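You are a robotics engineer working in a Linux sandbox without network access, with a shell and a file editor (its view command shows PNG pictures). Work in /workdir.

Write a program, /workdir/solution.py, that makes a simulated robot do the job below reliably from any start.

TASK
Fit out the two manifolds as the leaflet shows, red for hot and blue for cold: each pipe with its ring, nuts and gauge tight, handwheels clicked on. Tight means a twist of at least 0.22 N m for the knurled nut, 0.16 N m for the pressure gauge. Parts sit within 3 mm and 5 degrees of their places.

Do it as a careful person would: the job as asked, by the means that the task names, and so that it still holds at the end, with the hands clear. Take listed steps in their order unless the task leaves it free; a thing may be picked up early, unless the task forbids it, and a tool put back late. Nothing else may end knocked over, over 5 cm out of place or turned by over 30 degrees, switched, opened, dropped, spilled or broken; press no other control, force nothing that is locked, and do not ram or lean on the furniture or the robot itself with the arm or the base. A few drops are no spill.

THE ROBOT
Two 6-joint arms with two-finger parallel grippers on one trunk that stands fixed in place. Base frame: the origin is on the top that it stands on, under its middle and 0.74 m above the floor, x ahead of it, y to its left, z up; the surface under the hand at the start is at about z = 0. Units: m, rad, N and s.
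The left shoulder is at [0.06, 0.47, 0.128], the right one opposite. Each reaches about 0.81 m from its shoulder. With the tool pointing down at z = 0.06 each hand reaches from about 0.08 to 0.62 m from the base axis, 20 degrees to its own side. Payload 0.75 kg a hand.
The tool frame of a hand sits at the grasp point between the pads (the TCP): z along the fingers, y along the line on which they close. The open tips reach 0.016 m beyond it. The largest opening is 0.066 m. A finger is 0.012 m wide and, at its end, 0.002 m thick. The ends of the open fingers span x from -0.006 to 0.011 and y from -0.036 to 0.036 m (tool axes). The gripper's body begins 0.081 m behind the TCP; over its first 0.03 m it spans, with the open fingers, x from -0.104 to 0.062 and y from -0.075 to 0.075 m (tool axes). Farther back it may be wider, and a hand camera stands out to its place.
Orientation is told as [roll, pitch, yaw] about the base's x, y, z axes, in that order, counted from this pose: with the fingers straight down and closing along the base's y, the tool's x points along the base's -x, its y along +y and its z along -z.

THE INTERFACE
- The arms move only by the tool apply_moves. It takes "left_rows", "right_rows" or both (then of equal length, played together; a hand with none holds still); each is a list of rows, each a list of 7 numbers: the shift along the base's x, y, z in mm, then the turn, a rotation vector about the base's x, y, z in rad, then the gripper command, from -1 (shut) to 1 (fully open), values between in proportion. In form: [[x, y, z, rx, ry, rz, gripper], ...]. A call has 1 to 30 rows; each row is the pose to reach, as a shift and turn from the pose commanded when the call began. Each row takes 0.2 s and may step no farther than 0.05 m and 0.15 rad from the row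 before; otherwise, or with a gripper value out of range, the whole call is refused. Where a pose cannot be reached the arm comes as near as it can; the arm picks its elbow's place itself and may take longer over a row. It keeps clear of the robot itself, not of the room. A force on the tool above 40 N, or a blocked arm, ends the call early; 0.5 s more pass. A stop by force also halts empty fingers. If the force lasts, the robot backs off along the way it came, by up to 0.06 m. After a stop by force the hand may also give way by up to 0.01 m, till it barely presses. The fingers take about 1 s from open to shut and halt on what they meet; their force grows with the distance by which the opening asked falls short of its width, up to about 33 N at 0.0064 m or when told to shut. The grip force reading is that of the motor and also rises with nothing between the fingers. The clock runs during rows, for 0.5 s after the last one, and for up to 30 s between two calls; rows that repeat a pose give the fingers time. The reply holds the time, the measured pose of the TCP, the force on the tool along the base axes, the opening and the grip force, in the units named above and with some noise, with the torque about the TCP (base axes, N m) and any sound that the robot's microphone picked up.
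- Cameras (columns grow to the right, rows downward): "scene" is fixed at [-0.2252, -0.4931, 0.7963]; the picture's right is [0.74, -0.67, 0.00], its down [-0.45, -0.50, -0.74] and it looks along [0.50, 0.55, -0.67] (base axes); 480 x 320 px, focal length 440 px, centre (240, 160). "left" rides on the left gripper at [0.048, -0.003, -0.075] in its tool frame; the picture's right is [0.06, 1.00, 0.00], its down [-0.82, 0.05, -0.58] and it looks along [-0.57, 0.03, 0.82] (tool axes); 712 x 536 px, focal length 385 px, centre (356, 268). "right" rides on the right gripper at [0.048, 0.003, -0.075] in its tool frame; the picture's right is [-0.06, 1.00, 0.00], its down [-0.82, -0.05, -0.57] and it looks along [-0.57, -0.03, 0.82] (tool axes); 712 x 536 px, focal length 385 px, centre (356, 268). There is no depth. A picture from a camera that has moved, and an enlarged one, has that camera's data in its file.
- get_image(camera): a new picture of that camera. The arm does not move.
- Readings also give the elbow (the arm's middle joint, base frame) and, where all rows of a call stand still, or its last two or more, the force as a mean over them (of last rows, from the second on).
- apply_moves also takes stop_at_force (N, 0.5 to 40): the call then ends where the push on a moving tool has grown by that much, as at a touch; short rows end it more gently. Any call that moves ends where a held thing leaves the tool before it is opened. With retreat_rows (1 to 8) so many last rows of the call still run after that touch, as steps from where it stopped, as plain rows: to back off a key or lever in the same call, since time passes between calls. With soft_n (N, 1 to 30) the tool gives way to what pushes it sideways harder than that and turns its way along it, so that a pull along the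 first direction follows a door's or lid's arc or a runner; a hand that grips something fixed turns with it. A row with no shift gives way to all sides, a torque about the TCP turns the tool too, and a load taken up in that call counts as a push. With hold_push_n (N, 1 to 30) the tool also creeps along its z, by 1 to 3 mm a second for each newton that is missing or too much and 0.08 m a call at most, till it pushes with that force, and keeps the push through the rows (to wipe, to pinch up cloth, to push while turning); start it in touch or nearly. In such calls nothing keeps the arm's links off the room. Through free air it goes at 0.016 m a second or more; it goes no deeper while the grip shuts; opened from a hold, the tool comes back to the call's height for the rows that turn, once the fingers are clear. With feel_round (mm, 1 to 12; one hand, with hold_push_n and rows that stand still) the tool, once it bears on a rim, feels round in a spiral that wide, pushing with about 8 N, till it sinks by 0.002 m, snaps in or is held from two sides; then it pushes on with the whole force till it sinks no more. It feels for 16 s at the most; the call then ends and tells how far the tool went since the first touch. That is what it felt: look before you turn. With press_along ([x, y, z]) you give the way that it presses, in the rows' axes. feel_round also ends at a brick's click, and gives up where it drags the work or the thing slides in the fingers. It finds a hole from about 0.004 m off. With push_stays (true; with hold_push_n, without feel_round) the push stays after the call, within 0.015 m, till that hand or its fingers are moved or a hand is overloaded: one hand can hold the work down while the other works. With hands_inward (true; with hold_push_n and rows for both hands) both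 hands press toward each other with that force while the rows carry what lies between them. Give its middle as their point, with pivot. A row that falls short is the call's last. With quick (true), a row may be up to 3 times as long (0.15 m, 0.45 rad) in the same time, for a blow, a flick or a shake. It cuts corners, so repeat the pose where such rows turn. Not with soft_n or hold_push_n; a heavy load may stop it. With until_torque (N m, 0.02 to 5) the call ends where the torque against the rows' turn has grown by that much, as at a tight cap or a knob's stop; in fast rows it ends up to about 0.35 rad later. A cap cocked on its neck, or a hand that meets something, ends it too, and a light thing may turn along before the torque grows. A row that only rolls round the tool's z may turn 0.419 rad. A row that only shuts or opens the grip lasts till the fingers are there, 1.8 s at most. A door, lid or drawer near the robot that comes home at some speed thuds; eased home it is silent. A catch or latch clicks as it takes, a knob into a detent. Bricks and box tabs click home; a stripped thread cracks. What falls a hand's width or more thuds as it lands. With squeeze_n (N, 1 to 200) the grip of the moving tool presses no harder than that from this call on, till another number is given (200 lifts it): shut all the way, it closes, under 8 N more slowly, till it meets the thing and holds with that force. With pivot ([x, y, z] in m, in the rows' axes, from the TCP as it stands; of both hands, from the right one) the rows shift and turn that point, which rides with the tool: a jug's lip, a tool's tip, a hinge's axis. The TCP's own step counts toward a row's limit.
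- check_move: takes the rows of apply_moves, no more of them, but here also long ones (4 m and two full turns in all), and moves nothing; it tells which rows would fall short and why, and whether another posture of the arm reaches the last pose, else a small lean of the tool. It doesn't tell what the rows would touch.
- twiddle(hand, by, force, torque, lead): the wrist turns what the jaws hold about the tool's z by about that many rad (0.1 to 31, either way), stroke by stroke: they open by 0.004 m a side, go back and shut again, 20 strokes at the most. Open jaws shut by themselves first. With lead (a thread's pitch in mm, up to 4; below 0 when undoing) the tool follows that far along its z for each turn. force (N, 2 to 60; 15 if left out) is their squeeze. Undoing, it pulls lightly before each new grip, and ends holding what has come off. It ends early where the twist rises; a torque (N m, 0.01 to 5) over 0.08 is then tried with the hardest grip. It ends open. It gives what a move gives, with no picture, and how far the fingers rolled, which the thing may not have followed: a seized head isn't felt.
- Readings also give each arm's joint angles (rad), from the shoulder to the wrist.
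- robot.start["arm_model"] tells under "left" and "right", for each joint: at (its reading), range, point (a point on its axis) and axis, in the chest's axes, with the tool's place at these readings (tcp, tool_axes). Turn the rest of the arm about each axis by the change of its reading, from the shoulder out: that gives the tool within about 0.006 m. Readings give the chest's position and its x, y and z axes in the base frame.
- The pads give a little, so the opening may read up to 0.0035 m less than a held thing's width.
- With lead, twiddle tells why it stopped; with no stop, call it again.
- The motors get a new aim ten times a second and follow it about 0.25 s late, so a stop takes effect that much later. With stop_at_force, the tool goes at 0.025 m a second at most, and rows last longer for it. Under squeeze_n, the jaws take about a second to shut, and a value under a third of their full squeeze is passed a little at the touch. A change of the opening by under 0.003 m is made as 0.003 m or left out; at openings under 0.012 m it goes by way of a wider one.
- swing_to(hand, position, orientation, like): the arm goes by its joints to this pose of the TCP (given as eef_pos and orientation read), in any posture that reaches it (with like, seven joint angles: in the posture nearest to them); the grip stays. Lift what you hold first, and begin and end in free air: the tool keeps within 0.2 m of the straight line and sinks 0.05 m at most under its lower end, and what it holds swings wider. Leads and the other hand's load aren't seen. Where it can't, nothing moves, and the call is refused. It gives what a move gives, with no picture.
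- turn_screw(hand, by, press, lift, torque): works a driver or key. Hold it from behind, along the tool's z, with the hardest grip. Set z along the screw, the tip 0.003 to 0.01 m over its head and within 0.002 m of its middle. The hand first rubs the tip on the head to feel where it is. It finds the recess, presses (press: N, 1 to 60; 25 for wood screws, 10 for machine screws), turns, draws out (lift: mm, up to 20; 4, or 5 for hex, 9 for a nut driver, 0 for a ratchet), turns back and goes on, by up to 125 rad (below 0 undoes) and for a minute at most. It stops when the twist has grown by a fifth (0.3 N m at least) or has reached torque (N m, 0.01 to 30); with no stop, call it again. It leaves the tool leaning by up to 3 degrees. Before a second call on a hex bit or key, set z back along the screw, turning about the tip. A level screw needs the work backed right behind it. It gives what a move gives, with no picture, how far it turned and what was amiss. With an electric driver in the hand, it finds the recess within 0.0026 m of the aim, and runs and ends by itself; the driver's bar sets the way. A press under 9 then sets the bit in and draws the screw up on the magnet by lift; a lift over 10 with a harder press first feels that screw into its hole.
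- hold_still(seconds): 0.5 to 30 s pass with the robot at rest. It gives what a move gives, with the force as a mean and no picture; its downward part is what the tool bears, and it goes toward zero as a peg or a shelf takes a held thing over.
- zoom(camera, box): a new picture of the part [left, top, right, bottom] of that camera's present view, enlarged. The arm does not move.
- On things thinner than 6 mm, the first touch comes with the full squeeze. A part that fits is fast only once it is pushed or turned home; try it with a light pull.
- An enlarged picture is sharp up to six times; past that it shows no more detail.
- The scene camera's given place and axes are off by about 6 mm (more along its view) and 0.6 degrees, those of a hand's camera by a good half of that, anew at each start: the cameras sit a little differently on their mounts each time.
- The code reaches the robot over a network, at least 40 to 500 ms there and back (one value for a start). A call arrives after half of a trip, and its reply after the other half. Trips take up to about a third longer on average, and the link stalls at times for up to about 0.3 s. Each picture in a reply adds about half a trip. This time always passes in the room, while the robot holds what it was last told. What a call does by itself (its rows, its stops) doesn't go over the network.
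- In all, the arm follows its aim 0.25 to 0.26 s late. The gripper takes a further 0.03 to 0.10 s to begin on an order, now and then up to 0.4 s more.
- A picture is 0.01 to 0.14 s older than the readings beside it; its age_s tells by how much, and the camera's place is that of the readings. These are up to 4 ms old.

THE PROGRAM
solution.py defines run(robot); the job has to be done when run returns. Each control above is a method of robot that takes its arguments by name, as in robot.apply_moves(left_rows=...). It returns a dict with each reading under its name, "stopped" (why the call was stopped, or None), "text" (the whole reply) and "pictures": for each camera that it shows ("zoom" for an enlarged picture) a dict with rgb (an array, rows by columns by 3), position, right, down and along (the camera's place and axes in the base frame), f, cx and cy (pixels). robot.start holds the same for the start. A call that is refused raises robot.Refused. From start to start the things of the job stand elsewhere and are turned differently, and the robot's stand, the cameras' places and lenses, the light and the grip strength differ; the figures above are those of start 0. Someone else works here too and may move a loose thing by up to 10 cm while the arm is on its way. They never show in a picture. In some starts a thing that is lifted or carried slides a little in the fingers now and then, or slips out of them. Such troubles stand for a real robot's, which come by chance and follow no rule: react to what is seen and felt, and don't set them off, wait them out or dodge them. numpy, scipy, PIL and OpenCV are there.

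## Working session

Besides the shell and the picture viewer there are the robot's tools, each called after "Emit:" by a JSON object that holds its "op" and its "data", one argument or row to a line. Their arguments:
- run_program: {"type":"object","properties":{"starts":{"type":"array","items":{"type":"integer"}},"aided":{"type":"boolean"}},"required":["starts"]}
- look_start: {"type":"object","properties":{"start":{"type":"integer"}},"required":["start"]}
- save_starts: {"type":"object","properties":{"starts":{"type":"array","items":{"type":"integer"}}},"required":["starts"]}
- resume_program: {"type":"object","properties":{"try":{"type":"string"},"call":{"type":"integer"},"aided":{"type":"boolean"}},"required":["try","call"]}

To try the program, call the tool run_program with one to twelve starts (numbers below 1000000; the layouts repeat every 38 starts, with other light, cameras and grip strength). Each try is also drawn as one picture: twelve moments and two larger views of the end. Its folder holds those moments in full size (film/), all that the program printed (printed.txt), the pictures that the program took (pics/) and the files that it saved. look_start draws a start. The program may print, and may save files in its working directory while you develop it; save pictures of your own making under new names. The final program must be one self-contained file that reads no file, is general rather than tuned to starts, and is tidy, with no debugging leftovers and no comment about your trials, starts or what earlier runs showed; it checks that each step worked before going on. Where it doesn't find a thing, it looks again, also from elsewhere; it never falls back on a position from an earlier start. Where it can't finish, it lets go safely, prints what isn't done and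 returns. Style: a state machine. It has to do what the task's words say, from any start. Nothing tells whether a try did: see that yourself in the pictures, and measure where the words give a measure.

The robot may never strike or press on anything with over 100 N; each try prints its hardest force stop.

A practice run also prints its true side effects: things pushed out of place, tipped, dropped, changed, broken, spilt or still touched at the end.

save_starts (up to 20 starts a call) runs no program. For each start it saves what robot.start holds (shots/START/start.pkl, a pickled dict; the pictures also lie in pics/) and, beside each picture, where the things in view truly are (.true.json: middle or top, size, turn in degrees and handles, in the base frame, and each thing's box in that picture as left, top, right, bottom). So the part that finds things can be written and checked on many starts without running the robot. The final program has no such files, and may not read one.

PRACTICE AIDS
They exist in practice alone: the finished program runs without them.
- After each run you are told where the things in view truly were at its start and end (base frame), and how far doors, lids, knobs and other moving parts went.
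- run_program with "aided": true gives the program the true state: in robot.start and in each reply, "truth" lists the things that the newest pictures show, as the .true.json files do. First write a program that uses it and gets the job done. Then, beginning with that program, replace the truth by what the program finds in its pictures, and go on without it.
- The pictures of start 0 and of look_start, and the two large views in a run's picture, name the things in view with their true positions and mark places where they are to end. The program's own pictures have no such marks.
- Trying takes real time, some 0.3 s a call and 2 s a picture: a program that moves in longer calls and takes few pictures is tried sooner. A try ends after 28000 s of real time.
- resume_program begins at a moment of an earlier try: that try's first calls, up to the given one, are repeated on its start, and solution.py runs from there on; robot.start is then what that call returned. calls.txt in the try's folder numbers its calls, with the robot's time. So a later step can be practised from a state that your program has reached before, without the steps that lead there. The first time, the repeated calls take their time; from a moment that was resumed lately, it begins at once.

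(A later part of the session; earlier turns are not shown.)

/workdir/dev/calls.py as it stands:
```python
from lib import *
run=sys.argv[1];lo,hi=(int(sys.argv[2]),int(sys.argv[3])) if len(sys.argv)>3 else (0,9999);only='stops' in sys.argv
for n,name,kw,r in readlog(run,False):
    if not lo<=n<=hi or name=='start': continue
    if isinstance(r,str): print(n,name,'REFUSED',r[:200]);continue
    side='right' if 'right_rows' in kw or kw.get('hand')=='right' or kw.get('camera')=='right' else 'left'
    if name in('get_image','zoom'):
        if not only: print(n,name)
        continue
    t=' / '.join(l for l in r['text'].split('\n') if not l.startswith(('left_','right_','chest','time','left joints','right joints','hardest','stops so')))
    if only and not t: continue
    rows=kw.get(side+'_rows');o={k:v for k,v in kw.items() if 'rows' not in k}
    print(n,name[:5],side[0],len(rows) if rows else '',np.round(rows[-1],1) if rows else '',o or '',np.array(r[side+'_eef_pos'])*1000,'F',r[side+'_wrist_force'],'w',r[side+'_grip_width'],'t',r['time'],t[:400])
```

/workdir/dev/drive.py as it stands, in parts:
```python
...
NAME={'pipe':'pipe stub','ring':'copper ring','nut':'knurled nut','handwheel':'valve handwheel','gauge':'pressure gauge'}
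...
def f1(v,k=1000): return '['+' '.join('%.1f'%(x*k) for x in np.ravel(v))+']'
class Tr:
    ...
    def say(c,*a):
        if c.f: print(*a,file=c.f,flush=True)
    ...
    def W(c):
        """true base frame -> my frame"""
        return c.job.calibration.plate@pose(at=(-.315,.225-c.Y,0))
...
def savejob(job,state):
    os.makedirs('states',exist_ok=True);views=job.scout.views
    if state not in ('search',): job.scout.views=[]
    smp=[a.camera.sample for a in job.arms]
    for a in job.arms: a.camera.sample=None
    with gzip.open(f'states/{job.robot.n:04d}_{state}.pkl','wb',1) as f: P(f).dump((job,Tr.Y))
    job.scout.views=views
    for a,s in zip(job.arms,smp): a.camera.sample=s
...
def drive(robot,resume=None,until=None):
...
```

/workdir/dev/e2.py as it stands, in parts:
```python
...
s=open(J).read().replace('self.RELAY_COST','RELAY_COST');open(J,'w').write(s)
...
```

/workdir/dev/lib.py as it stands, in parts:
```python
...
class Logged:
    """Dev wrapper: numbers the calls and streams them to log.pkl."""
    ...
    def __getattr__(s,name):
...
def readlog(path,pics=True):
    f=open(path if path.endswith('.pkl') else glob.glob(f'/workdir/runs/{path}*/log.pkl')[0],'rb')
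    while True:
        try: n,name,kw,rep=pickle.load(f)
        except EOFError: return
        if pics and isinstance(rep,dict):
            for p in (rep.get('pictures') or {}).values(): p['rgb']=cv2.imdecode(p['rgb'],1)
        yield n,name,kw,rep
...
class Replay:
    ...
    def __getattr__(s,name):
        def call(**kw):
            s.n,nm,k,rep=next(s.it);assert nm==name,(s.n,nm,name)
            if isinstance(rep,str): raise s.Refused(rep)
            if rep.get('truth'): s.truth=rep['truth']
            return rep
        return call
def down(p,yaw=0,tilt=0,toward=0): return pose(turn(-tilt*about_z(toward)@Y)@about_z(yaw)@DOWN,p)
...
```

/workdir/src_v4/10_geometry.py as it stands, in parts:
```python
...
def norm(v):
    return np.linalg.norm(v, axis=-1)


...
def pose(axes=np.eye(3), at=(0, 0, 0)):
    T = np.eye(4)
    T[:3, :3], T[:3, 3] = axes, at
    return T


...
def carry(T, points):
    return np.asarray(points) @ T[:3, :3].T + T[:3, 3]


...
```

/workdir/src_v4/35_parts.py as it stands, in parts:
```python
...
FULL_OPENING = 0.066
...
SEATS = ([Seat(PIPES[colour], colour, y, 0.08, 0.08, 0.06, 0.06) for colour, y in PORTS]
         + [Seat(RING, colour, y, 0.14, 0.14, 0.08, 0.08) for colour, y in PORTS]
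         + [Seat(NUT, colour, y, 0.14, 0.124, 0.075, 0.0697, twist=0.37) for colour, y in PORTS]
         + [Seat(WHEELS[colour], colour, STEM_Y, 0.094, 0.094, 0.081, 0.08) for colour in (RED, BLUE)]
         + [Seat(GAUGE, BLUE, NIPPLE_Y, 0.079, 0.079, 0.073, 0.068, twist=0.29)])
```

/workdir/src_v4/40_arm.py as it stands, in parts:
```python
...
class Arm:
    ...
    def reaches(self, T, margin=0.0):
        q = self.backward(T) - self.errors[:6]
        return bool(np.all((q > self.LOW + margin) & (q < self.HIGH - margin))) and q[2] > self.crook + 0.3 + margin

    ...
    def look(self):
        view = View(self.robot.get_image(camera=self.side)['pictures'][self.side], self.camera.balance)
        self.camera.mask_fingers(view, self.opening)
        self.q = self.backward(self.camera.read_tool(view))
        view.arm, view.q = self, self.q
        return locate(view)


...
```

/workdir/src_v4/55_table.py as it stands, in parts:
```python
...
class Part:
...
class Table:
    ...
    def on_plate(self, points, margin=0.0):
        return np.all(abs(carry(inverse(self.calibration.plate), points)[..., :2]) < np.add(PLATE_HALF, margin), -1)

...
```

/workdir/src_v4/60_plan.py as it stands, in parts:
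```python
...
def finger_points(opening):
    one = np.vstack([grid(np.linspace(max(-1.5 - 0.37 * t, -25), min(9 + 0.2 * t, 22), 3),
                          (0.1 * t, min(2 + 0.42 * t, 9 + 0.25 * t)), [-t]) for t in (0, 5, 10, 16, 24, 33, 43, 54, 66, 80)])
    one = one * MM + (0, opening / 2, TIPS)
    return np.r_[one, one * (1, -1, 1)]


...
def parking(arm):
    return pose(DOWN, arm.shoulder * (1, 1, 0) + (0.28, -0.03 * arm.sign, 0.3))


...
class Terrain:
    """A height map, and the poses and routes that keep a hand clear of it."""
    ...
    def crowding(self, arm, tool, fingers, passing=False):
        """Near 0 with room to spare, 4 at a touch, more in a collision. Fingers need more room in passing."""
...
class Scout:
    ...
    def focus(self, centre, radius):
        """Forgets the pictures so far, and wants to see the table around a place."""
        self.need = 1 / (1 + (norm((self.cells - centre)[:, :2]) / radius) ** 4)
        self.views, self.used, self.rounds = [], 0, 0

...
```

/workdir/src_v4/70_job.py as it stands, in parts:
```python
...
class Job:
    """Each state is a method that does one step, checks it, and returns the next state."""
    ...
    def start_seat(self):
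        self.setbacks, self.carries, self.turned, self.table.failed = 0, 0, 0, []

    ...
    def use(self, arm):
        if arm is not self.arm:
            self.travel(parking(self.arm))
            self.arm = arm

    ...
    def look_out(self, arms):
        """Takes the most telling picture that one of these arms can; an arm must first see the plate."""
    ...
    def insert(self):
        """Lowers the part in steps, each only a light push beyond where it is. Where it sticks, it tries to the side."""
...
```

```bash
cd /workdir; cat src/40_arm.py src/50_survey.py; cat dev/drive.py dev/expflip.py dev/gtest.py
```

```text
# ---------------------------------------------------------------- arms

FINGER_TIP = np.array([[9, 0, 15.56], [-1.48, -0.09, 15.54]]) * MM
FINGER_INNER = np.array([[-1.48, -0.09, 15.54], [-23.12, 6.01, -43.45]]) * MM
FINGER_OUTER = np.array([[7.84, 1.64, 17.37], [15.97, 18.78, -22.67]]) * MM
FINGER_TINT = np.array([1.055, 1, 0.97])
BASE_RADIUS, TURRET_RADIUS, MAST_RADIUS = 0.105, 0.065, 0.052


class Halt(Exception):
    """A move did not get to its end."""


class HandCamera:
    """Knows where the camera sits on its gripper, and its colour cast; the fingers in a picture tell both."""

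    def __init__(self, sign, picture, tool, opening):
        view = View(picture)
        self.given = pose(tool[:3, :3].T @ view.given[:3, :3], (0.048, -0.00285 * sign, -0.0754))
        self.given_shift = view.given[:3, 3] - (tool @ self.given)[:3, 3]
        right, along = unit(np.array([0.06 * sign, 0.998, 0])), unit(np.array([-0.574, 0.0345 * sign, 0.818]))
        axes = Rotation.from_matrix(np.array([right, np.cross(along, right), along]).T).as_matrix()
        self.mount = self.measure_mount(view, inverse(pose(axes, self.given[:3, 3])), opening)
        self.mask_fingers(view, opening)
        self.sample = view
        fingers = view.rgb[:330][cv2.erode(1 - view.free, np.ones((25, 25), np.uint8))[:330] > 0].mean(0)
        self.balance = FINGER_TINT * fingers[1] / fingers

    @staticmethod
    def measure_mount(view, tool, opening):
        fingers = Shape()
        for side in (1, -1):
            for edge, outward, count, ends in ((FINGER_TIP, Y * side, 8, (0.15, 0.85)),
                                               (FINGER_INNER, Y * side, 30, (0.03, 1)), (FINGER_OUTER, -X, 30, (0.04, 1))):
                a, b = (edge + Y * opening / 2) * (1, side, 1)
                fingers.line(a + ends[0] * (b - a), a + ends[1] * (b - a), outward, LIGHT, count)
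        points, _, normals = view.project(tool, fingers.fixed)
        light = cv2.GaussianBlur(np.log(view.rgb.sum(2) + 25), (0, 0), 1.5)
        slopes = np.dstack([cv2.Sobel(light, -1, 1, 0), cv2.Sobel(light, -1, 0, 1)]) / 8
        shifts = grid(*[np.arange(-7, 7.1, 0.7) * MM] * 3)
        pixels = view.pixel(points + (shifts @ tool[:3, :3].T)[:, None])
        best = shifts[np.clip(-(view.sample(slopes, pixels) * normals).sum(-1), -0.05, 0.1).sum(1).argmax()]
        spread = lever(inverse(tool)) @ np.diag([5 * MM] * 3 + [0.01] * 3)
        start = np.linalg.solve(spread, np.r_[best, 0, 0, 0])
        return inverse(view.fit(fingers, tool, spread, (5, 4, 3, 2, 2, 2, 2), start=start).T)

    def read_tool(self, view):
        """The tool's pose as the motors read it when the picture was taken."""
        return shifted(view.given, -self.given_shift) @ inverse(self.given)

    def mask_fingers(self, view, opening):
        shoulder = FINGER_OUTER[0] + 0.7 * (FINGER_OUTER[1] - FINGER_OUTER[0])
        root = FINGER_INNER[0] + 1.3 * (FINGER_INNER[1] - FINGER_INNER[0])
        outline = np.array([root, *FINGER_TIP[::-1], FINGER_OUTER[0], shoulder, shoulder + 0.2 * Y, root + 0.2 * Y])
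        for side in (1, -1):
            pixels = view.pixel(carry(inverse(self.mount), (outline + Y * opening / 2) * (1, side, 1)))
            cv2.fillPoly(view.free, [np.round(pixels).astype(np.int32)], 0)
        view.free = cv2.erode(view.free, np.ones((9, 9), np.uint8))


class Arm:
    """One arm. Poses are true ones; joint angles are as read, mirrored so that both arms have the same formulas.

    'errors' holds what the readings miss: six joint offsets, the sag of four joints and the shoulder's shift.
    'aim' is the commanded joint angles. Weight and friction leave each joint off its aim by a lag: one when its
    angle rises and one when it falls, each growing with the joint's load.
    """
    ERROR_SPREAD = np.array([0.025, 0.03, 0.03, 0.06, 0.06, 0.06, 0.05, 0.08, 0.15, 0.15, 0.003, 0.003, 0.003])
    LOW, HIGH = np.array([-2.9, -1.7, 0.25, -1.3, 0.2, -2.92]), np.array([2.9, 1.12, 3.0, 1.3, 2.12, 2.92])
    LAGS = np.array([[-3.2, 0, -2.8, -2.8, -3.7, -3.8], [3, 34.4, 14.7, 3.5, 4, 3.5]]) / 1000
    LAGS_PER_LOAD = np.array([[0, 31, 0, 65, 50, 0], [0, 81, 0, 65, 45, 0]]) / 1000

    def __init__(self, robot, side):
        self.robot, self.side, self.sign = robot, side, 1 if side == 'left' else -1
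        model, chest = robot.start['arm_model'][side], np.array(robot.start['chest position'])
        points, at = np.array(model['point']) + chest, model['at']
        self.shoulder, upper = points[1], points[3] - points[1]
        self.lengths = norm(upper), norm(points[5] - points[3]), norm(model['tcp'] + chest - points[5])
        self.crook = np.arctan2(upper @ about_z(at[0] * np.sign(model['axis'][0][2]))[:, 0], upper[2]) - at[1]
        self.errors, self.slack, self.slack_at = np.zeros(13), np.zeros(6), np.zeros(6)
        self.grip, self.doubt, self.adrift = 1.0, np.zeros(6), True
        self.take(robot.start)
        self.aim = self.q.copy()
        self.camera = HandCamera(self.sign, robot.start['pictures'][side], self.forward(self.q), self.opening)

    # -- kinematics

    def chain(self, q):
        """Each joint's place and axis, and the tool's pose."""
        heading = about_z(q[0])
        forearm = heading @ about_y(q[1] + q[2])
        rolled = forearm @ about_z(q[3])
        axes = rolled @ about_y(q[4]) @ about_z(q[5])
        elbow = self.shoulder + self.lengths[0] * (heading @ about_y(q[1] + self.crook))[:, 2]
        wrist = elbow + self.lengths[1] * forearm[:, 2]
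        return (np.array([self.shoulder, self.shoulder, elbow, wrist, wrist, wrist]),
                np.array([Z, heading[:, 1], heading[:, 1], forearm[:, 2], rolled[:, 1], axes[:, 2]]),
                pose(axes, wrist + self.lengths[2] * axes[:, 2]))

    def forward(self, q):
        return self.chain(q)[2]

    def backward(self, T):
        upper, fore, hand = self.lengths
        wrist = T[:3, 3] - hand * T[:3, 2] - self.shoulder
        bend = np.arccos(np.clip((wrist @ wrist - upper ** 2 - fore ** 2) / (2 * upper * fore), -1, 1))
        rise = np.arctan2(norm(wrist[:2]), wrist[2]) - np.arctan2(fore * np.sin(bend), upper + fore * np.cos(bend))
        heading = np.arctan2(wrist[1], wrist[0])
        W = (about_z(heading) @ about_y(rise + bend)).T @ T[:3, :3]
        flip = 1 if W[0, 2] >= 0 else -1
        return np.array([heading, rise - self.crook, bend + self.crook, np.arctan2(flip * W[1, 2], flip * W[0, 2]),
                         flip * np.arccos(np.clip(W[2, 2], -1, 1)), np.arctan2(flip * W[2, 1], -flip * W[2, 0])])

    def loads(self, q):
        """For each joint, the lever of the weight that it bears, less its usual value."""
        places, axes, tool = self.chain(q)
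        masses = places[3] + np.outer([0.3, 0.4, 1, 1], carry(tool, (-0.01, 0, -0.1)) - places[3])
        return np.r_[0, (np.cross(masses - places[1:5], -Z) * axes[1:5]).sum(1) - (0.35, 0.25, 0, 0), 0]

    def modelled(self, q):
        """The tool's pose by the error model, and how each of the errors nudges it."""
        loads = self.loads(q)
        places, axes, tool = self.chain(q + self.errors[:6] + np.r_[0, self.errors[6:10], 0] * loads)
        turns = np.c_[np.cross(axes, tool[:3, 3] - places) @ tool[:3, :3], axes @ tool[:3, :3]]
        effects = np.r_[turns, turns[1:5] * loads[1:5, None], np.c_[tool[:3, :3], np.zeros((3, 3))]]
        return shifted(tool, self.errors[10:]), effects.T

    def tool(self, q=None):
        """The tool's true pose: the model's, with what the last sight of the plate nearby left unexplained."""
        q = self.q if q is None else q
        return self.modelled(q)[0] @ nudge(self.slack * np.exp(-(norm(q - self.slack_at) / 0.7) ** 2))

    def joints(self, T):
        q = wanted = self.backward(T)
        for _ in range(4):
            q = q + wrap(wanted - self.backward(self.tool(q)))
        return q

    def reaches(self, T, margin=0.0):
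        q = self.backward(T) - self.errors[:6]
        return bool(np.all((q > self.LOW + margin) & (q < self.HIGH - margin))) and q[2] > self.crook + 0.3 + margin

    # -- motion

    def take(self, reply):
        axes = Rotation.from_euler('xyz', reply[self.side + '_orientation']).as_matrix() @ DOWN
        self.q = self.backward(pose(axes, reply[self.side + '_eef_pos']))
        self.opening, self.push = reply[self.side + '_grip_width'], reply[self.side + '_wrist_force'][2]
        self.twist, self.posture = -axes[:, 2] @ reply[self.side + '_wrist_torque'], reply[self.side + '_joint angles']
        return reply

    def band(self, q):
        """How far each joint comes to rest from its aim when it rises and when it falls."""
        return self.LAGS + self.LAGS_PER_LOAD * self.loads(q)

    def anchor(self):
        """In free air, commands the aim outright if a stop has left it in doubt."""
        if self.adrift:
            T = self.forward(self.aim)
            angles = Rotation.from_matrix(T[:3, :3] @ DOWN).as_euler('xyz')
            try:
                self.take(self.robot.swing_to(hand=self.side, position=T[:3, 3].tolist(), orientation=angles.tolist(),
                                              like=list(self.posture)))
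                self.doubt, self.adrift = np.zeros(6), False
            except self.robot.Refused:
                self.lose_aim(self.q - self.band(self.q).mean(0))

    def lose_aim(self, guess):
        self.aim, self.adrift = guess, True
        self.doubt = self.doubt + np.array([0.008, 0.02, 0.015, 0.008, 0.008, 0.02]) ** 2

    def learn(self, goal, travel):
        """A Kalman filter that corrects the aim by where the joints that moved have come to rest."""
        moved, surprise = abs(travel) > 0.015, self.q - goal
        self.doubt = self.doubt + moved * (0.0003 ** 2 + 0.1 * np.maximum(surprise ** 2 - 0.012 ** 2, 0))
        gain = moved * self.doubt / (self.doubt + 0.0035 ** 2)
        self.aim, self.doubt = self.aim + gain * surprise, self.doubt * (1 - gain)

    def steps(self, a, b):
        """The poses from one set of joint angles to the next, each within a row's limits of the one before."""
        widest, count = 0.4 if np.array_equal(a[:5], b[:5]) else 0.145, 1
        while True:
            poses = [self.forward(q) for q in np.linspace(a, b, count + 1)]
            gaps = np.array([gap(A, B) for A, B in zip(poses, poses[1:])])
            worst = max(norm(gaps[:, :3]).max() / 0.047, norm(gaps[:, 3:]).max() / widest, abs(b - a).max() / count / 0.4)
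            if worst <= 1:
                return poses[1:]
            count = int(count * worst) + 1

    def send(self, aims, **options):
        """Commands joint aims. Raises Halt at any stop but one on the torque that was asked for."""
        poses = [self.forward(self.aim)] + [T for a, b in zip([self.aim] + aims, aims) for T in self.steps(a, b)]
        for first in range(0, len(poses) - 1, 30):
            origin = poses[first]
            rows = [[*((T[:3, 3] - origin[:3, 3]) / MM).tolist(), *rotvec(T[:3, :3] @ origin[:3, :3].T).tolist(), self.grip]
                    for T in poses[first + 1:first + 31]]
            reply = self.take(self.robot.apply_moves(**{self.side + '_rows': rows}, **options))
            if reply['stopped']:
                break
        self.aim = aims[-1].copy()
        if 'torque grew' in (reply['stopped'] or ''):
            self.lose_aim(np.r_[self.aim[:5], self.q[5] - 0.02])
        elif reply['stopped']:
            self.lose_aim(self.q - self.band(self.q).mean(0))
            raise Halt(reply['stopped'])
        return reply

    def follow(self, path, rest=False, touch=False):
        """Moves through joint angles, aiming beyond them by the lags. With 'rest' it then takes the strain off.

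        Friction best holds a joint still when it is aimed midway between its lags.
        Unless the tool may 'touch' something, where it ends is checked, and tells more about the aim.
        """
        q, aim, travel, aims = self.q, self.aim, np.zeros(6), []
        for goal in path:
            rising, falling = self.band(goal)
            step = np.where(abs(goal - q) > np.where(travel, 0.0008, 0.0013), goal - q, 0)
            aim = np.select([step > 0, step < 0, travel == 0],
                            [goal - rising, goal - falling, q - (rising + falling) / 2], aim)
            q, travel = q + step, np.where(step * travel < 0, step, travel + step)
            aims.append(aim)
        if rest:
            aims += [aim, aim, aim + (q - self.band(q).mean(0) - aim) * (0, 0.6, 0.5, 0, 0, 0)]
        reply = self.send(aims)
        if not touch:
            if norm((self.forward(q) - self.forward(self.q))[:3, 3]) > 0.03:
                self.lose_aim(self.q - self.band(self.q).mean(0))
                raise Halt('the arm fell short')
            self.learn(q, travel)
        return reply

    def relax(self):
        """Aims at where the arm is, so that it neither presses nor creeps."""
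        self.send([self.q - self.band(self.q).mean(0)])

    def roll(self, angle, pace=0.39, **options):
        angles = np.linspace(self.aim[5], angle, int(abs(angle - self.aim[5]) / pace) + 2)[1:]
        return self.send([np.r_[self.aim[:5], each] for each in angles], **options)

    def straight(self, T, pace=0.03, since=None):
        """The joint path along a straight line to T, at 'pace' a row and slower at its end."""
        q = self.q if since is None else since
        start, end = self.tool(q), self.joints(T)
        count = int(max(norm(T[:3, 3] - start[:3, 3]) / pace, abs(end - q).max() / 0.13)) + 1
        shares = np.r_[np.arange(1, count), count - 0.25, count] / count
        swing = rotvec(T[:3, :3] @ start[:3, :3].T)
        return [self.joints(pose(turn(swing * share) @ start[:3, :3], start[:3, 3] + share * (T[:3, 3] - start[:3, 3])))
                for share in shares]

    def glide(self, T, pace=0.03, **options):
        return self.follow(self.straight(T, pace), **options)

    def settle(self, T, point=np.zeros(3), within=0.6 * MM, **options):
        """Brings a point that rides with the tool to where it is with the tool at T, by a few small moves."""
        goal = T
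        for count in range(5):
            miss = carry(self.tool(), point) - carry(T, point)
            if norm(miss * (1, 1, 0.5)) < within:
                break
            goal = shifted(goal, -0.4 * (count > 1) * np.clip(miss, -0.004, (0.004, 0.004, 0.001)))
            self.glide(goal, 0.01, **options)

    def ask_opening(self, opening):
        """The fingers go there during the next move."""
        self.grip = float(np.clip(2 * opening / FULL_OPENING - 1, -1, 1))

    def open(self, opening):
        self.ask_opening(opening)
        self.send([self.aim])

    def shut(self, squeeze=200):
        self.ask_opening(0)
        self.send([self.aim], squeeze_n=squeeze)

    def look(self):
        view = View(self.robot.get_image(camera=self.side)['pictures'][self.side], self.camera.balance)
        self.camera.mask_fingers(view, self.opening)
< truncated lines 278-284 >
... picture its 'eye', the true pose of the camera that took it, as far as that is known by now."""
    view.eye = view.arm.tool(view.q) @ view.arm.camera.mount
    return view


# ---------------------------------------------------------------- calibration

class Calibration:
    """Finds the plate's pose and both arms' errors from every sight of the plate so far."""
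    UNEXPLAINED = np.diag([0.5 * MM] * 3 + [0.002] * 3) ** 2

    def __init__(self, arms):
        self.arms, self.sights, self.place = arms, [], None
        self.spread = np.r_[0.2, 0.2, 1, np.tile(Arm.ERROR_SPREAD, len(arms))]
        self.cover = np.diag(self.spread ** 2)

    @property
    def plate(self):
        return pose(about_z(self.place[2]), (*self.place[:2], 0))

    def count(self, arm):
        return sum(sight[0] is arm for sight in self.sights)

    def predict(self, arm, q):
        """The tool's pose in the plate's frame, and how each of the unknowns nudges it."""
        tool, effects = arm.modelled(q)
        tool = inverse(self.plate) @ tool
        J = np.zeros((6, len(self.spread)))
        J[:, :3] = -lever(inverse(tool))[:, [0, 1, 5]] @ about_z(-self.place[2])
        first = 3 + 13 * self.arms.index(arm)
        J[:, first:first + 13] = effects
        return tool, J

    def solve(self):
        for _ in range(3):
            values = np.r_[0, 0, 0, np.concatenate([arm.errors for arm in self.arms])]
            H, pull = np.diag(self.spread ** -2.0), -values / self.spread ** 2
            for arm, q, seen, certainty in self.sights:
                tool, J = self.predict(arm, q)
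                miss = gap(tool, seen)
                weighed = J.T @ certainty / (1 + miss @ certainty @ miss / 40)
                H, pull = H + weighed @ J, pull + weighed @ miss
            self.cover = np.linalg.inv(H)
            step = self.cover @ pull
            self.place = self.place + step[:3]
            for k, arm in enumerate(self.arms):
                arm.errors = arm.errors + step[3 + 13 * k:16 + 13 * k]

    def doubt(self, arm, q):
        """The covariance of the tool's nudge against the plate."""
        J = self.predict(arm, q)[1]
        return J @ self.cover @ J.T + self.UNEXPLAINED

    @staticmethod
    def hunt(view, match, T, spread, rods=()):
        """Fits the plate from where its colours lie, and from places around that until a fit is good."""
        start, fits = match.refine(T, spread), []
        for shift in [(0, 0), (1, 0), (-1, 0), (0, 1), (0, -1)]:
            step = np.linalg.solve(spread, np.r_[0.008 * np.array(shift), 0, 0, 0, 0])
            fits.append(view.fit(MANIFOLDS, T, spread, (14, 10, 8, 6, 4, 4, 3, 2, 2), rods, start + step))
            if not 0.15 < fits[-1].share < 0.6:
                break
        return max(fits, key=lambda fit: fit.found * fit.share)

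    def search(self, view):
        """Looks for the plate all over a picture."""
        match, spread = ColourMatch(view), np.diag([0.015, 0.015, 0.015, 0.08, 0.08, 0.08])
        fits = [self.hunt(view, match, T, spread) for T in match.anywhere(inverse(view.eye))]
        return max(fits, key=lambda fit: fit.found * fit.share)

    def track(self, view, rods):
        """Looks for the plate where it should be."""
        tool = self.predict(view.arm, view.q)[0]
        T = inverse(tool @ view.arm.camera.mount)
        spread = 2 * lever(tool) @ np.linalg.cholesky(self.doubt(view.arm, view.q))
        fit = view.fit(MANIFOLDS, T, spread, (10, 8, 6, 4, 3, 2, 2), rods)
        if 0 < fit.share < 0.6 and self.count(view.arm) < 5:
            fit = max(fit, self.hunt(view, ColourMatch(view), T, spread, rods), key=lambda f: f.found * f.share)
        return fit

    def sight(self, view, rods=()):
        """Learns from the plate in a picture; 'rods' are what may hide it. Tells whether it was seen."""
        arm = view.arm
        fit = self.search(view) if self.place is None else self.track(view, rods)
        if fit.share < 0.5 or fit.found < (50 if self.count(arm) else 150):
            return False
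        loose = np.diag([0.01] * 3 + [0.05] * 3)
        fit = view.fit(MANIFOLDS, fit.T, loose, (2, 2, 1.5), rods)
        seen = inverse(arm.camera.mount @ fit.T)
        if self.place is None:
            plate = view.eye @ fit.T
            self.place = np.r_[plate[:2, 3], np.arctan2(plate[1, 0], plate[0, 0])]
        to_tool = lever(inverse(seen))
        cover = to_tool @ np.linalg.inv(fit.certainty / 3 + np.linalg.inv(4 * loose ** 2)) @ to_tool.T
        miss = gap(self.predict(arm, view.q)[0], seen)
        if self.count(arm) > 3 and miss @ np.linalg.solve(cover + self.doubt(arm, view.q), miss) > 100:
            return False
        certainty = np.linalg.inv(cover + self.UNEXPLAINED)
        self.sights.append((arm, view.q, seen, certainty))
        self.solve()
        arm.slack = self.UNEXPLAINED @ certainty @ gap(self.predict(arm, view.q)[0], seen)
        arm.slack_at = view.q
        locate(view)
        return True


"""Dev driver: runs the Job with a log, a trace file (with truth, if aided) and saved states."""
import lib
from lib import *
import traceback,gzip,resource
NAME={'pipe':'pipe stub','ring':'copper ring','nut':'knurled nut','handwheel':'valve handwheel','gauge':'pressure gauge'}
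SHARED={id(o):f's{i}' for i,o in enumerate(list(SEATS)+[RING,NUT,GAUGE,*PIPES.values(),*WHEELS.values()])}
UNSHARED={f's{i}':o for i,o in enumerate(list(SEATS)+[RING,NUT,GAUGE,*PIPES.values(),*WHEELS.values()])}
def f1(v,k=1000): return '['+' '.join('%.1f'%(x*k) for x in np.ravel(v))+']'
class Tr:
    f=None;job=None;robot=None;Y=None
    @classmethod
    def say(c,*a):
        if c.f: print(*a,file=c.f,flush=True)
    @classmethod
    def W(c):
        """true base frame -> my frame"""
        return c.job.calibration.plate@pose(at=(-.315,.225-c.Y,0))
    @classmethod
    def truth(c,kind,at):
        tr=getattr(c.robot,'truth',None) or []
        if c.Y is None or not tr: return ''
        ts=[(carry(c.W(),t['centre'])-at,t) for t in tr if t['name']==NAME[kind.name.split()[-1]]]
        if not ts: return 'T:none'
        d,t=min(ts,key=lambda x:norm(x[0]));return f"T-me {f1(d)} tilt {t['tilt']}"
class P(pickle.Pickler):
    def persistent_id(s,o):
        if isinstance(o,(Logged,Replay)): return 'robot'
        if id(o) in SHARED: return SHARED[id(o)]
        if o is Tr.job.table.cells: return 'cells'
        if o is Tr.job.scout.shown: return 'shown'
def savejob(job,state):
    os.makedirs('states',exist_ok=True);views=job.scout.views
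    if state not in ('search',): job.scout.views=[]
    smp=[a.camera.sample for a in job.arms]
    for a in job.arms: a.camera.sample=None
    with gzip.open(f'states/{job.robot.n:04d}_{state}.pkl','wb',1) as f: P(f).dump((job,Tr.Y))
    job.scout.views=views
    for a,s in zip(job.arms,smp): a.camera.sample=s
UPGRADE={}
def loadjob(run,n,robot):
    path=sorted(glob.glob(f'/workdir/runs/{run}/states/{n:04d}_*.pkl'),key=os.path.getmtime)[-1]
    class U(pickle.Unpickler):
        def persistent_load(s,i):
            if i=='robot': return robot
            if i=='cells': return grid(*(Table.CORNER[k]+Table.CELL*np.arange(Table.SIZE[k]) for k in (0,1)),[0])
            return UNSHARED.get(i)
    job,Tr.Y=U(gzip.open(path)).load()
    start=pickle.load(open(f'/workdir/runs/{run}/first.pkl','rb'))
    for a in job.arms:
        v=View(start['pictures'][a.side]);a.camera.mask_fingers(v,.066);a.camera.sample=v
    for k,v in UPGRADE.items():
        for o in eval(k): [o.__dict__.setdefault(a,b) for a,b in v.items()]
    job.scout.shown=Scout(job.table,job.arms).shown;Tr.job=job;job.first=start
    return job,path.split('/')[-1][5:-4]
STATES='wake find_plate survey search choose approach grasp carry set_down aim insert release screw tighten press check done let_go skip finish'.split()
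def wrapstate(name):
    fn=getattr(Job,name)
    def w(s):
        r=s.robot;t0=time.process_time()
        if Tr.Y is None:
            ys=[t['centre'][1] for t in getattr(r,'truth',None) or [] if t['name']=='pipe stub' and abs(t['centre'][2]-.044)<.002]
            if ys: Tr.Y=min((.315,.365,.415,.465),key=lambda y:abs(y-np.median(ys)))
        if Tr.f and name in ('choose','search','carry','screw','press') and isinstance(r,Logged): savejob(s,name)
        Tr.say(f"{r.n} t{r.last['time']:.0f} {name.upper()} {s.arm.side[0]} {s.seats[0].name if s.seats and name=='choose' else ''}")
        try: nxt=fn(s)
        except Halt as e: Tr.say(f'   !! HALT {r.n} {e}');Tr.events.append(f'{r.n}:{name}:{str(e)[-28:] if len(str(e))<40 else str(e)[28:70]}');raise
        except r.Refused as e: Tr.say(f'   !! REFUSED {r.n} {e}');Tr.events.append(f'{r.n}:{name}:REFUSED {str(e)[:80]}');raise
        Tr.cpu[name]=Tr.cpu.get(name,0)+time.process_time()-t0
        a=s.arm
        if name=='search':
            for p in s.table.loose: 
                if not hasattr(p,'told'): p.told=1;Tr.say(f'   found {p.kind.name} {f1(p.at)} lean {lean(p.axis):.1f} s {p.score:.2f}')
        if name=='choose' and nxt==s.approach: Tr.say(f'   {a.side} {f1(s.part.at)} tilt {tilt(s.goal):.2f} q {f1(a.backward(s.goal),1)} crowd {Terrain(s.table,but=s.part).crowding(a,s.goal,finger_points(s.part.kind.opening)):.1f}')
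        if name=='grasp': Tr.say(f'   miss {f1(gap(s.goal,a.tool())[:3])} w {a.opening} hold {f1(s.hold[:3,3])}')
        if name=='aim' and nxt==s.insert: Tr.say(f'   entry {f1(s.entry-s.on_seat(s.seat.meets))} slack {f1(a.slack[:3])} tilt {tilt(s.goal):.2f} q5 {a.q[5]:.1f}')
        if name=='insert': Tr.say(f'   foot {f1(carry(a.tool(),s.held_point(0))-s.on_seat(s.seat.lands))} F {a.push}')
        if nxt and (nxt.__name__ in ('search','skip') and name not in('survey','search') or nxt.__name__ in('set_down','carry') and name!='grasp'): Tr.events.append(f'{r.n}:{name}>{nxt.__name__}')
        return nxt
    w.__name__=name;setattr(Job,name,w)
Tr.events=[];Tr.cpu={}
for _n in STATES: wrapstate(_n)
_ex=Table.examine
def examine(s,view,part,*a,**k):
    p=_ex(s,view,part,*a,**k);Tr.say(f'   examine {Tr.robot.n} {part.kind.name} s {p.score:.2f} moved {f1(p.at-part.at)} {Tr.truth(p.kind,p.at)}');return p
Table.examine=examine
_rh=Job.refit_hold
def refit_hold(s,view):
    b=s.hold;Tr.fits=[];ok=_rh(s,view);g=gap(b,s.hold)
    Tr.say(f"   hold {Tr.robot.n} share {max(f.share for f in Tr.fits):.2f} shift {f1(s.hold[:3,3]-b[:3,3])} turn {norm(g[3:5])*57.3:.1f} {Tr.truth(s.part.kind,(s.arm.tool()@s.hold)[:3,3])}");return ok
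Job.refit_hold=refit_hold
_fit=View.fit;Tr.fits=[]
def fit(s,*a,**k):
    f=_fit(s,*a,**k);Tr.fits=Tr.fits[-20:]+[f];return f
View.fit=fit
_si=Calibration.sight
def sight(s,view,*a):
    ok=_si(s,view,*a);f=Tr.fits[-1]
    if Tr.f and not ok and f.found>40: Tr.say(f'   nosight {Tr.robot.n} {f.found} {f.share:.2f}')
    return ok
Calibration.sight=sight
_roll=Arm.roll
def roll(s,angle,*a,**k):
    r=_roll(s,angle,*a,**k)
    if k: Tr.say(f'   stroke to {s.q[5]:.2f} w {s.opening} off {f1(s.tool()[:3,3]-Tr.job.on_seat(0))}')
    elif s.grip<-.9: Tr.f and print(f' {s.twist:.2f}',end='',file=Tr.f)
    return r
Arm.roll=roll
def drive(robot,resume=None,until=None):
    robot=Logged(robot,resume[1] if resume else 0);Tr.robot=robot;Tr.f=open('trace.txt','w')
    try:
        if resume: job,state=loadjob(*resume[:2],robot);state=resume[2] if len(resume)>2 else state;first=job.__dict__.pop('first')
        else: job=Tr.job=Job(robot);state='wake';first=robot.start
        pickle.dump({'pictures':{k:first['pictures'][k] for k in('left','right')}},open('first.pkl','wb'))
        if until: job.seats=job.seats[:until] if isinstance(until,int) else [s for s in job.seats if until(s)]
        job.run(getattr(job,state))
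    except Exception as e: print("CRASH",repr(e)[:200]);Tr.say(traceback.format_exc())
    print('t',robot.last['time'],'calls',robot.n,'left',len(job.seats),'undone',len(job.undone),'|'.join(Tr.events)[:500])
    Tr.say('cpu',{k:round(v) for k,v in Tr.cpu.items()},'MB',resource.getrusage(0).ru_maxrss//1024)
from drive import *
def put(job,part,target,height):
    terr=Terrain(job.table,but=part);best=(1e9,);arm=job.arms[0];pl=terr.clearings(arm)[:3]
    for cost,tool,hold in terr.grasps(arm,part):
        for sg in (1,-1):
            rg=pose(about_y(sg*target)@hold[:3,:3],hold[:3,3])
            if tilt(rg)<1:
                for p in pl:
                    c,_=terr.placing(arm,part.kind,rg,p+height*Z,HOVER)
                    if c+cost<best[0]: best=(c+cost,tool,sg,p)
    _,job.goal,sg,p=best;job.part=part;job.use(arm);job.travel(hover_over(job.goal),part.kind.opening);job.look();Tr.say('HOVER',job.robot.n)
    fix(job,part,True);job.grasp()
    h=job.hold;_,job.goal=terr.placing(arm,part.kind,pose(about_y(sg*target)@h[:3,:3],h[:3,3]),p+height*Z,HOVER)
    job.travel(raised(job.goal,HOVER));job.look();Tr.say('HELD',job.robot.n)
    arm.glide(raised(job.goal,.006),.012);arm.glide(raised(job.goal,-.001),.004,touch=True);arm.relax();part=Part(part.kind,job.goal@h);job.hold=None;job.table.loose.append(part);arm.open(part.kind.opening)
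    for yaw,hh,tl in ((0,.07,0),(1.5,.07,.4),(-1.5,.25,0)):
        job.travel(down(part.at+hh*Z,yaw-1,tl,yaw-1),FULL_OPENING);job.look();Tr.say('SHOT',job.robot.n,part.kind.name,target,f1(part.at),Tr.truth(part.kind,part.at))
    fix(job,part);return part
def fix(job,part,goal=False):
    t=min((t for t in job.robot.truth if t['name']==NAME[part.kind.name.split()[-1]]),key=lambda t:norm(carry(Tr.W(),t['centre'])-part.at));d=carry(Tr.W(),t['centre'])-part.at
    part.T=shifted(part.T,d)
    if goal: job.goal=shifted(job.goal,d)
def exp(robot):
    _c=Job.choose
    def choose(s):
        if not getattr(s,'did',0):
            s.did=1
            for kind in (NUT,WHEELS[RED]):
                part=min((p for p in s.table.loose if p.kind is kind),key=lambda p:abs(norm(p.at-s.arms[0].shoulder)-.42))
                part=put(s,part,np.pi/2,kind.radius);part=put(s,part,np.pi,kind.half)
            savejob(s,'choose');return None
        return _c(s)
    Job.choose=choose;drive(robot)
from drive import *
class R: n=0
Tr.robot=R
for run,st,lo,hi,k in (('029_start36',602,602,640,3),('029_start23',None,0,45,1),('029_start27',None,0,45,0),('029_start11',None,0,45,0)):
    st=st or sorted(int(os.path.basename(p)[:4]) for p in glob.glob(f'/workdir/runs/{run}/states/*choose.pkl'))[0]
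    job,_=loadjob(run,st,R);views=[]
    for n,name,kw,rep in readlog(run):
        if n>hi: break
        if name=='get_image' and lo<n<(hi if lo else st+1):
            a=job.arms[kw['camera']=='right'];v=View(rep['pictures'][a.side],a.camera.balance);a.camera.mask_fingers(v,.066);v.arm=a;v.q=a.backward(a.camera.read_tool(v));locate(v);views.append(v)
    t=job.table;t.holes=[];t.loose=[p for p in t.loose if p.kind is not GAUGE]
    for j in sorted({0,k,3}):
        f=t.spot(views,views,GAUGE,[GAUGE.rests[j]]);g=[p for p in f if norm(p.at-f[0].at)>.04][:1];print(run,j,[(f1(p.at),round(float(p.score),2)) for p in f[:1]+g])
```

```bash
cd /workdir; cat dev/lib.py; python - <<'P'
import sys;sys.path.insert(0,'dev')
from lib import *
for n,name,kw,r in readlog('031_start0',False):
    if n==48:
        for t in r['truth']: print(t)
P
python dev/calls.py 031_start20 430 440; cat dev/pics.py dev/ed.py
```

```text
import glob,pickle,sys,os,json,time
for _f in sorted(glob.glob('/workdir/src/[0-8]*.py')): exec(compile(open(_f).read(),_f,'exec'),globals())
np.set_printoptions(precision=2,suppress=True,linewidth=200)
def show(view,items=(),gamma=.7):
    im=(255*(view.rgb.clip(0,255)/255)**gamma).astype(np.uint8);im[view.free==0]//=2
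    for shape,T,*rest in items:
        E=shape.edges(inverse(T)[:3,3],rest[0] if rest else ());Q,uv,n=view.project(T,E)
        for u in uv[view.sees(uv)]: cv2.circle(im,tuple(np.round(u*8).astype(int)),6,(0,255,0),-1,cv2.LINE_AA,3)
    return im
def sheet(ims,cols=2,name='a',scale=1):
    h=max(i.shape[0] for i in ims);w=max(i.shape[1] for i in ims)
    ims=[np.pad(i,((0,h-i.shape[0]),(0,w-i.shape[1]),(0,0))) for i in ims];ims+=[ims[0]*0]*(-len(ims)%cols)
    im=np.vstack([np.hstack(ims[i:i+cols]) for i in range(0,len(ims),cols)])
    if scale!=1: im=cv2.resize(im,None,fx=scale,fy=scale,interpolation=cv2.INTER_AREA if scale<1 else cv2.INTER_CUBIC)
    cv2.imwrite(f'/workdir/v/{name}.png',im[...,::-1])
MD=np.array([1000]*3+[57.3]*3)
class Logged:
    """Dev wrapper: numbers the calls and streams them to log.pkl."""
    def __init__(s,robot,n=0):
        s.r=robot;s.n=n;s.start=robot.start;s.Refused=robot.Refused;s.f=open('log.pkl','wb');s.last=robot.start;s.truth=robot.start.get('truth');s.put('start',{},robot.start)
    def put(s,name,kw,rep):
        if isinstance(rep,dict) and rep.get('pictures'):
            rep={**rep,'pictures':{k:{**p,'rgb':cv2.imencode('.png',p['rgb'],[cv2.IMWRITE_PNG_COMPRESSION,1])[1]} for k,p in rep['pictures'].items()}}
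        pickle.dump((s.n,name,kw,rep),s.f);s.f.flush()
    def __getattr__(s,name):
        def call(**kw):
            s.n+=1
            try: rep=getattr(s.r,name)(**kw)
            except s.Refused as e: s.put(name,kw,str(e));raise
            s.put(name,kw,rep)
            if 'time' in rep and 'left_eef_pos' in rep: s.last=rep
            if rep.get('truth'): s.truth=rep['truth']
            return rep
        return call
def readlog(path,pics=True):
    f=open(path if path.endswith('.pkl') else glob.glob(f'/workdir/runs/{path}*/log.pkl')[0],'rb')
    while True:
        try: n,name,kw,rep=pickle.load(f)
        except EOFError: return
        if pics and isinstance(rep,dict):
            for p in (rep.get('pictures') or {}).values(): p['rgb']=cv2.imdecode(p['rgb'],1)
        yield n,name,kw,rep
class _P(pickle.Pickler):
    def persistent_id(s,o): return 'robot' if isinstance(o,(Logged,Replay)) else None
def save(obj,robot,tag=''):
    os.makedirs('states',exist_ok=True);_P(open(f'states/{robot.n:04d}.pkl','wb')).dump(obj);print(f'[saved {robot.n} {tag}]')
def load(run,n,robot):
    class U(pickle.Unpickler):
        def persistent_load(s,i): return robot
    return U(open(glob.glob(f'/workdir/runs/{run}*/states/{n:04d}.pkl')[0],'rb')).load()
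class Replay:
    class Refused(Exception): pass
    def __init__(s,run,n=0):
        s.it=readlog(run);s.n,_,_,s.start=next(s.it);s.last=s.start
        while s.n<n: s.n,_,_,s.last=next(s.it)
    def __getattr__(s,name):
        def call(**kw):
            s.n,nm,k,rep=next(s.it);assert nm==name,(s.n,nm,name)
            if isinstance(rep,str): raise s.Refused(rep)
            if rep.get('truth'): s.truth=rep['truth']
            return rep
        return call
def down(p,yaw=0,tilt=0,toward=0): return pose(turn(-tilt*about_z(toward)@Y)@about_z(yaw)@DOWN,p)
def travel(a,T,h=.2,**kw):
    now=a.tool();path=[];q=a.q
    if now[2,3]<h-.005: path+=a.straight(shifted(now,Z*(h-now[2,3])));q=path[-1]
    over=shifted(T,Z*max(0,h-T[2,3]));e=a.joints(over);n=int(abs((e-q)/[.09,.09,.1,.13,.13,.13]).max())+1
    path+=list(np.linspace(q,e,n+1)[1:])
    if T[2,3]<h: path+=a.straight(T,since=e)
    else: path+=[e]
    return a.follow(path,**kw)
def say(r,keys=('left_wrist_force','left_wrist_torque','left_grip_width','left_gripper_force')):
    t=r['text'];print('   |',' / '.join(l for l in t.split('\n') if not l.startswith(('left_','right_','chest','time','left joints','right joints','hardest','stops so')))[:600],[r[k] for k in keys],'t',r['time'])
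{'name': 'pipe stub', 'centre': [0.265, 0.315, 0.044], 'size': [0.016, 0.016, 0.08], 'yaw': -90.0, 'tilt': 0, 'foot_top_z': [0.004, 0.084]}
{'name': 'copper ring', 'centre': [0.214, 0.367, 0.005], 'size': [0.022, 0.022, 0.009], 'yaw': -176.0, 'tilt': 0, 'foot_top_z': [0.0, 0.009]}
{'name': 'pipe stub', 'centre': [0.385, 0.315, 0.044], 'size': [0.016, 0.016, 0.08], 'yaw': -90.0, 'tilt': 0, 'foot_top_z': [0.004, 0.084]}
{'name': 'copper ring', 'centre': [0.262, 0.271, 0.005], 'size': [0.022, 0.022, 0.009], 'yaw': -174.0, 'tilt': 0, 'foot_top_z': [0.0, 0.009]}
{'name': 'pipe stub', 'centre': [0.445, 0.315, 0.044], 'size': [0.016, 0.016, 0.08], 'yaw': -90.0, 'tilt': 0, 'foot_top_z': [0.004, 0.084]}
{'name': 'copper ring', 'centre': [0.099, 0.284, 0.005], 'size': [0.022, 0.022, 0.009], 'yaw': 104.0, 'tilt': 0, 'foot_top_z': [0.0, 0.009]}
{'name': 'pipe stub', 'centre': [0.325, 0.315, 0.044], 'size': [0.016, 0.016, 0.08], 'yaw': -90.0, 'tilt': 0, 'foot_top_z': [0.004, 0.084]}
{'name': 'copper ring', 'centre': [0.499, 0.126, 0.005], 'size': [0.022, 0.022, 0.009], 'yaw': -166.0, 'tilt': 0, 'foot_top_z': [0.0, 0.009]}
{'name': 'knurled nut', 'centre': [0.114, -0.122, 0.013], 'size': [0.033, 0.033, 0.025], 'yaw': -5.0, 'tilt': 0, 'foot_top_z': [0.0, 0.025]}
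{'name': 'knurled nut', 'centre': [0.409, -0.127, 0.013], 'size': [0.033, 0.033, 0.025], 'yaw': -133.0, 'tilt': 0, 'foot_top_z': [0.0, 0.025]}
{'name': 'knurled nut', 'centre': [0.162, 0.183, 0.017], 'size': [0.033, 0.033, 0.025], 'yaw': -104.0, 'tilt': 90, 'foot_top_z': [-0.005, 0.038]}
{'name': 'knurled nut', 'centre': [0.494, -0.293, 0.013], 'size': [0.033, 0.033, 0.025], 'yaw': 101.0, 'tilt': 0, 'foot_top_z': [0.0, 0.025]}
{'name': 'valve handwheel', 'centre': [0.143, 0.104, 0.01], 'size': [0.044, 0.044, 0.019], 'yaw': 97.0, 'tilt': 0, 'foot_top_z': [0.0, 0.019]}
{'name': 'valve handwheel', 'centre': [0.451, 0.021, 0.01], 'size': [0.044, 0.044, 0.019], 'yaw': -101.0, 'tilt': 0, 'foot_top_z': [0.0, 0.019]}
{'name': 'pressure gauge', 'centre': [0.312, -0.114, 0.019], 'size': [0.05, 0.05, 0.038], 'yaw': 99.0, 'tilt': 0, 'foot_top_z': [0.0, 0.038]}
{'name': 'subpanel cover', 'centre': [0.403, -0.46, 0.016], 'size': [0.265, 0.21, 0.031], 'yaw': -180.0, 'tilt': 0, 'foot_top_z': [0.0, 0.031]}
430 apply l 6 [  7.4 -13.5 -43.7  -0.    0.    0.    0.4]  [ 179.4 -189.    24.7] F [-1.1, -4.6, 4.7] w 0.0477 t 830.0 
431 apply l 2 [-1.7  5.  -7.1  0.   0.   0.   0.4]  [ 179.7 -184.7   18.4] F [-1.0, 5.4, 3.6] w 0.0477 t 831.3 
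432 apply l 2 [-2.  -4.5  6.6 -0.  -0.  -0.   0.4]  [ 179.  -187.    21.9] F [-2.8, 14.9, 2.5] w 0.0477 t 832.5 
433 apply l 1 [ 2.1 -0.5 12.8 -0.  -0.   0.   0.4]  [ 178.9 -187.2   21.5] F [2.7, -16.5, -0.2] w 0.0477 t 833.5 
434 apply l 1 [ 0.  0.  0.  0.  0.  0. -1.] {'squeeze_n': 200} [ 178.9 -187.1   21.4] F [2.8, -14.3, -0.7] w 0.0316 t 834.7 
435 apply l 25 [103.5 351.9 134.9   0.    0.    0.3  -1. ]  [ 170.5 -157.5  212. ] F [1.0, -4.2, 1.3] w 0.0 t 838.1 heard: thud / stopped in row 11 (left hand): the held thing left the tool; the commanded pose is now the measured one
436 apply l 1 [ 0.  0.  0.  0.  0.  0. -1.]  [ 170.5 -157.5  211.9] F [1.3, -3.8, 2.1] w 0.0 t 839.1 
437 apply l 6 [-5.  23.1 48.   0.  -0.  -0.  -1. ]  [ 166.3 -138.5  247.1] F [2.8, -17.0, 4.3] w 0.0 t 841.0 
438 swing l   {'hand': 'left', 'position': [0.16534552270964106, -0.133786738430431, 0.27016439090945776], 'orientation': [-0.09283555816774935, -0.564053995305658, -1.2412223460243612], 'like': [1.395, 0.653, 0.0, 0.616, 0.014, 1.339, 0.126]} [ 166.3 -137.8  245.8] F [2.5, -12.5, 2.2] w 0.0 t 842.0 
439 apply l 9 [ 10.6 165.   27.    0.6   0.1  -0.    1. ]  [177.5  26.5 281.5] F [5.2, -21.0, 10.5] w 0.0657 t 844.8 
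440 get_image
from lib import *
run=sys.argv[1];want=[int(x) for x in sys.argv[2:] if x.isdigit()];opt=dict(x.split('=') for x in sys.argv[2:] if '=' in x)
ims=[];ns=[]
for n,name,kw,rep in readlog(run):
    if name in ('zoom','get_image') and (not want or n in want) and not isinstance(rep,str):
        im=(255*(list(rep['pictures'].values())[0]['rgb']/255)**.7).astype(np.uint8)[:int(opt.get('h',999))];im=im.copy();cv2.putText(im,str(n),(5,25),0,.8,(255,255,0),2);ims.append(im);ns.append(n)
print(ns);sheet(ims,int(opt.get('c',2)),scale=float(opt.get('s',1)))
V,F,P,A,S,T,L,J=['/workdir/src/'+n+'.py' for n in '20_vision 30_fixture 35_parts 40_arm 50_survey 55_table 60_plan 70_job'.split()]
def sub(path, old, new):
    s=open(path).read()
    assert s.count(old)==1, (path, old[:70], s.count(old))
    open(path,'w').write(s.replace(old,new))
def between(path, a, b, new):
    s=open(path).read()
    assert s.count(a)==1,(a,s.count(a))
    i=s.index(a);j=s.index(b,i+len(a))
    open(path,'w').write(s[:i]+new+s[j:])
```

```bash
cd /workdir; cat > dev/drops.py <<'P'
"""Practice only: opens the fingers in mid-carry, as a slip would."""
from drive import *
import random
class Drop:
    plan={};armed=None;rng=random.Random(0);last=None
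_travel=Job.travel
def travel(s,goal,opening=None):
    key=SEATS.index(s.seat) if s.seats else None
    if s.hold is not None and key in Drop.plan:
        Drop.armed=(Drop.plan.pop(key),s.part.kind.width,s.arm.side)
    try: return _travel(s,goal,opening)
    finally: Drop.armed=None
Job.travel=travel
def apply_moves(s,**kw):
    call=Logged.__getattr__(s,'apply_moves')
    if not Drop.armed: return call(**kw)
    share,width,side=Drop.armed;rows=kw.get(side+'_rows')
    if not rows or len(rows)<7: return call(**kw)
    Drop.armed=None;k=int(share*(len(rows)-6))
    rows=[r[:6]+[2*(width+.008)/.066-1 if i>=k else r[6]] for i,r in enumerate(rows[:k+4])]
    rep=call(**{side+'_rows':rows});text=rep['text']
    rep=dict(call(**{side+'_rows':[[0]*6+[-1]]}));rep['stopped']='the held thing left the tool (forced)'
    Drop.last=Tr.job.part;Tr.say(f"   FORCED DROP {s.n} {Tr.job.part.kind.name} row {k} hand {f1(rep[side+'_eef_pos'])} {'thud' in text}");return rep
Logged.apply_moves=apply_moves
def collect(robot,seed):
    """drops every part once, notes where it lands, takes pictures of it"""
    Drop.rng.seed(seed);Drop.plan={i:Drop.rng.random() for i in range(15)}
    def lost(s,place):
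        part=Drop.last;Drop.last=None
        if part is None: s.scout.focus(place,.14);s.setbacks+=1;return s.search
        s.travel(parking(s.arm),FULL_OPENING);s.robot.get_image(camera='scene');ts=list(s.robot.truth)
        s.scout.focus(place,.14)
        try: s.look_out(s.arms[:1]);ts+=s.robot.truth
        except Halt: pass
        name=NAME[part.kind.name.split()[-1]];known=[p.at for p in s.table.loose+s.table.mounted]
        ts=[t for t in ts if t['name']==name and all(norm(carry(Tr.W(),t['centre'])-k)>.012 for k in known)]
        if not ts: Tr.say('   LANDED',part.kind.name,'unseen')
        else:
            t=ts[0];at=carry(Tr.W(),t['centre']);Tr.say('   LANDED',part.kind.name,t['centre'],'tilt',t['tilt'],'yaw',t['yaw'],'from',f1(place),'plate',bool(s.table.on_plate(at)))
            s.table.mounted.append(Part(part.kind,pose(at=at)))
            if t['tilt']>10:
                s.use(s.arms[0]);az=np.arctan2(*(at-s.arm.shoulder)[1::-1])
                for yaw,hh in ((0,.11),(1.7,.11),(-1.5,.24)):
                    T=down(at*(1,1,0)+hh*Z,az+yaw)
                    if s.arm.reaches(T,.05) and Terrain(s.table).crowding(s.arm,T,finger_points(.066),True)<2:
                        s.travel(T,FULL_OPENING);s.look();Tr.say('   SHOT',s.robot.n,part.kind.name,t['centre'],t['tilt'],t['yaw'])
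                savejob(s,'shots')
        s.seats.pop(0);s.start_seat();return s.choose
    Job.lost=lost;drive(robot)
P
cat > solution.py <<'P'
import sys,os;sys.path.insert(0,'/workdir/dev')
from drive import drive
import drops
def run(robot):
    k=int(os.getcwd().split('start')[-1])
    if k<10: drops.collect(robot,k)
    else: drive(robot)
P
python -c "import sys;sys.path.insert(0,'dev');import drops"
```

```text
(no output)
```

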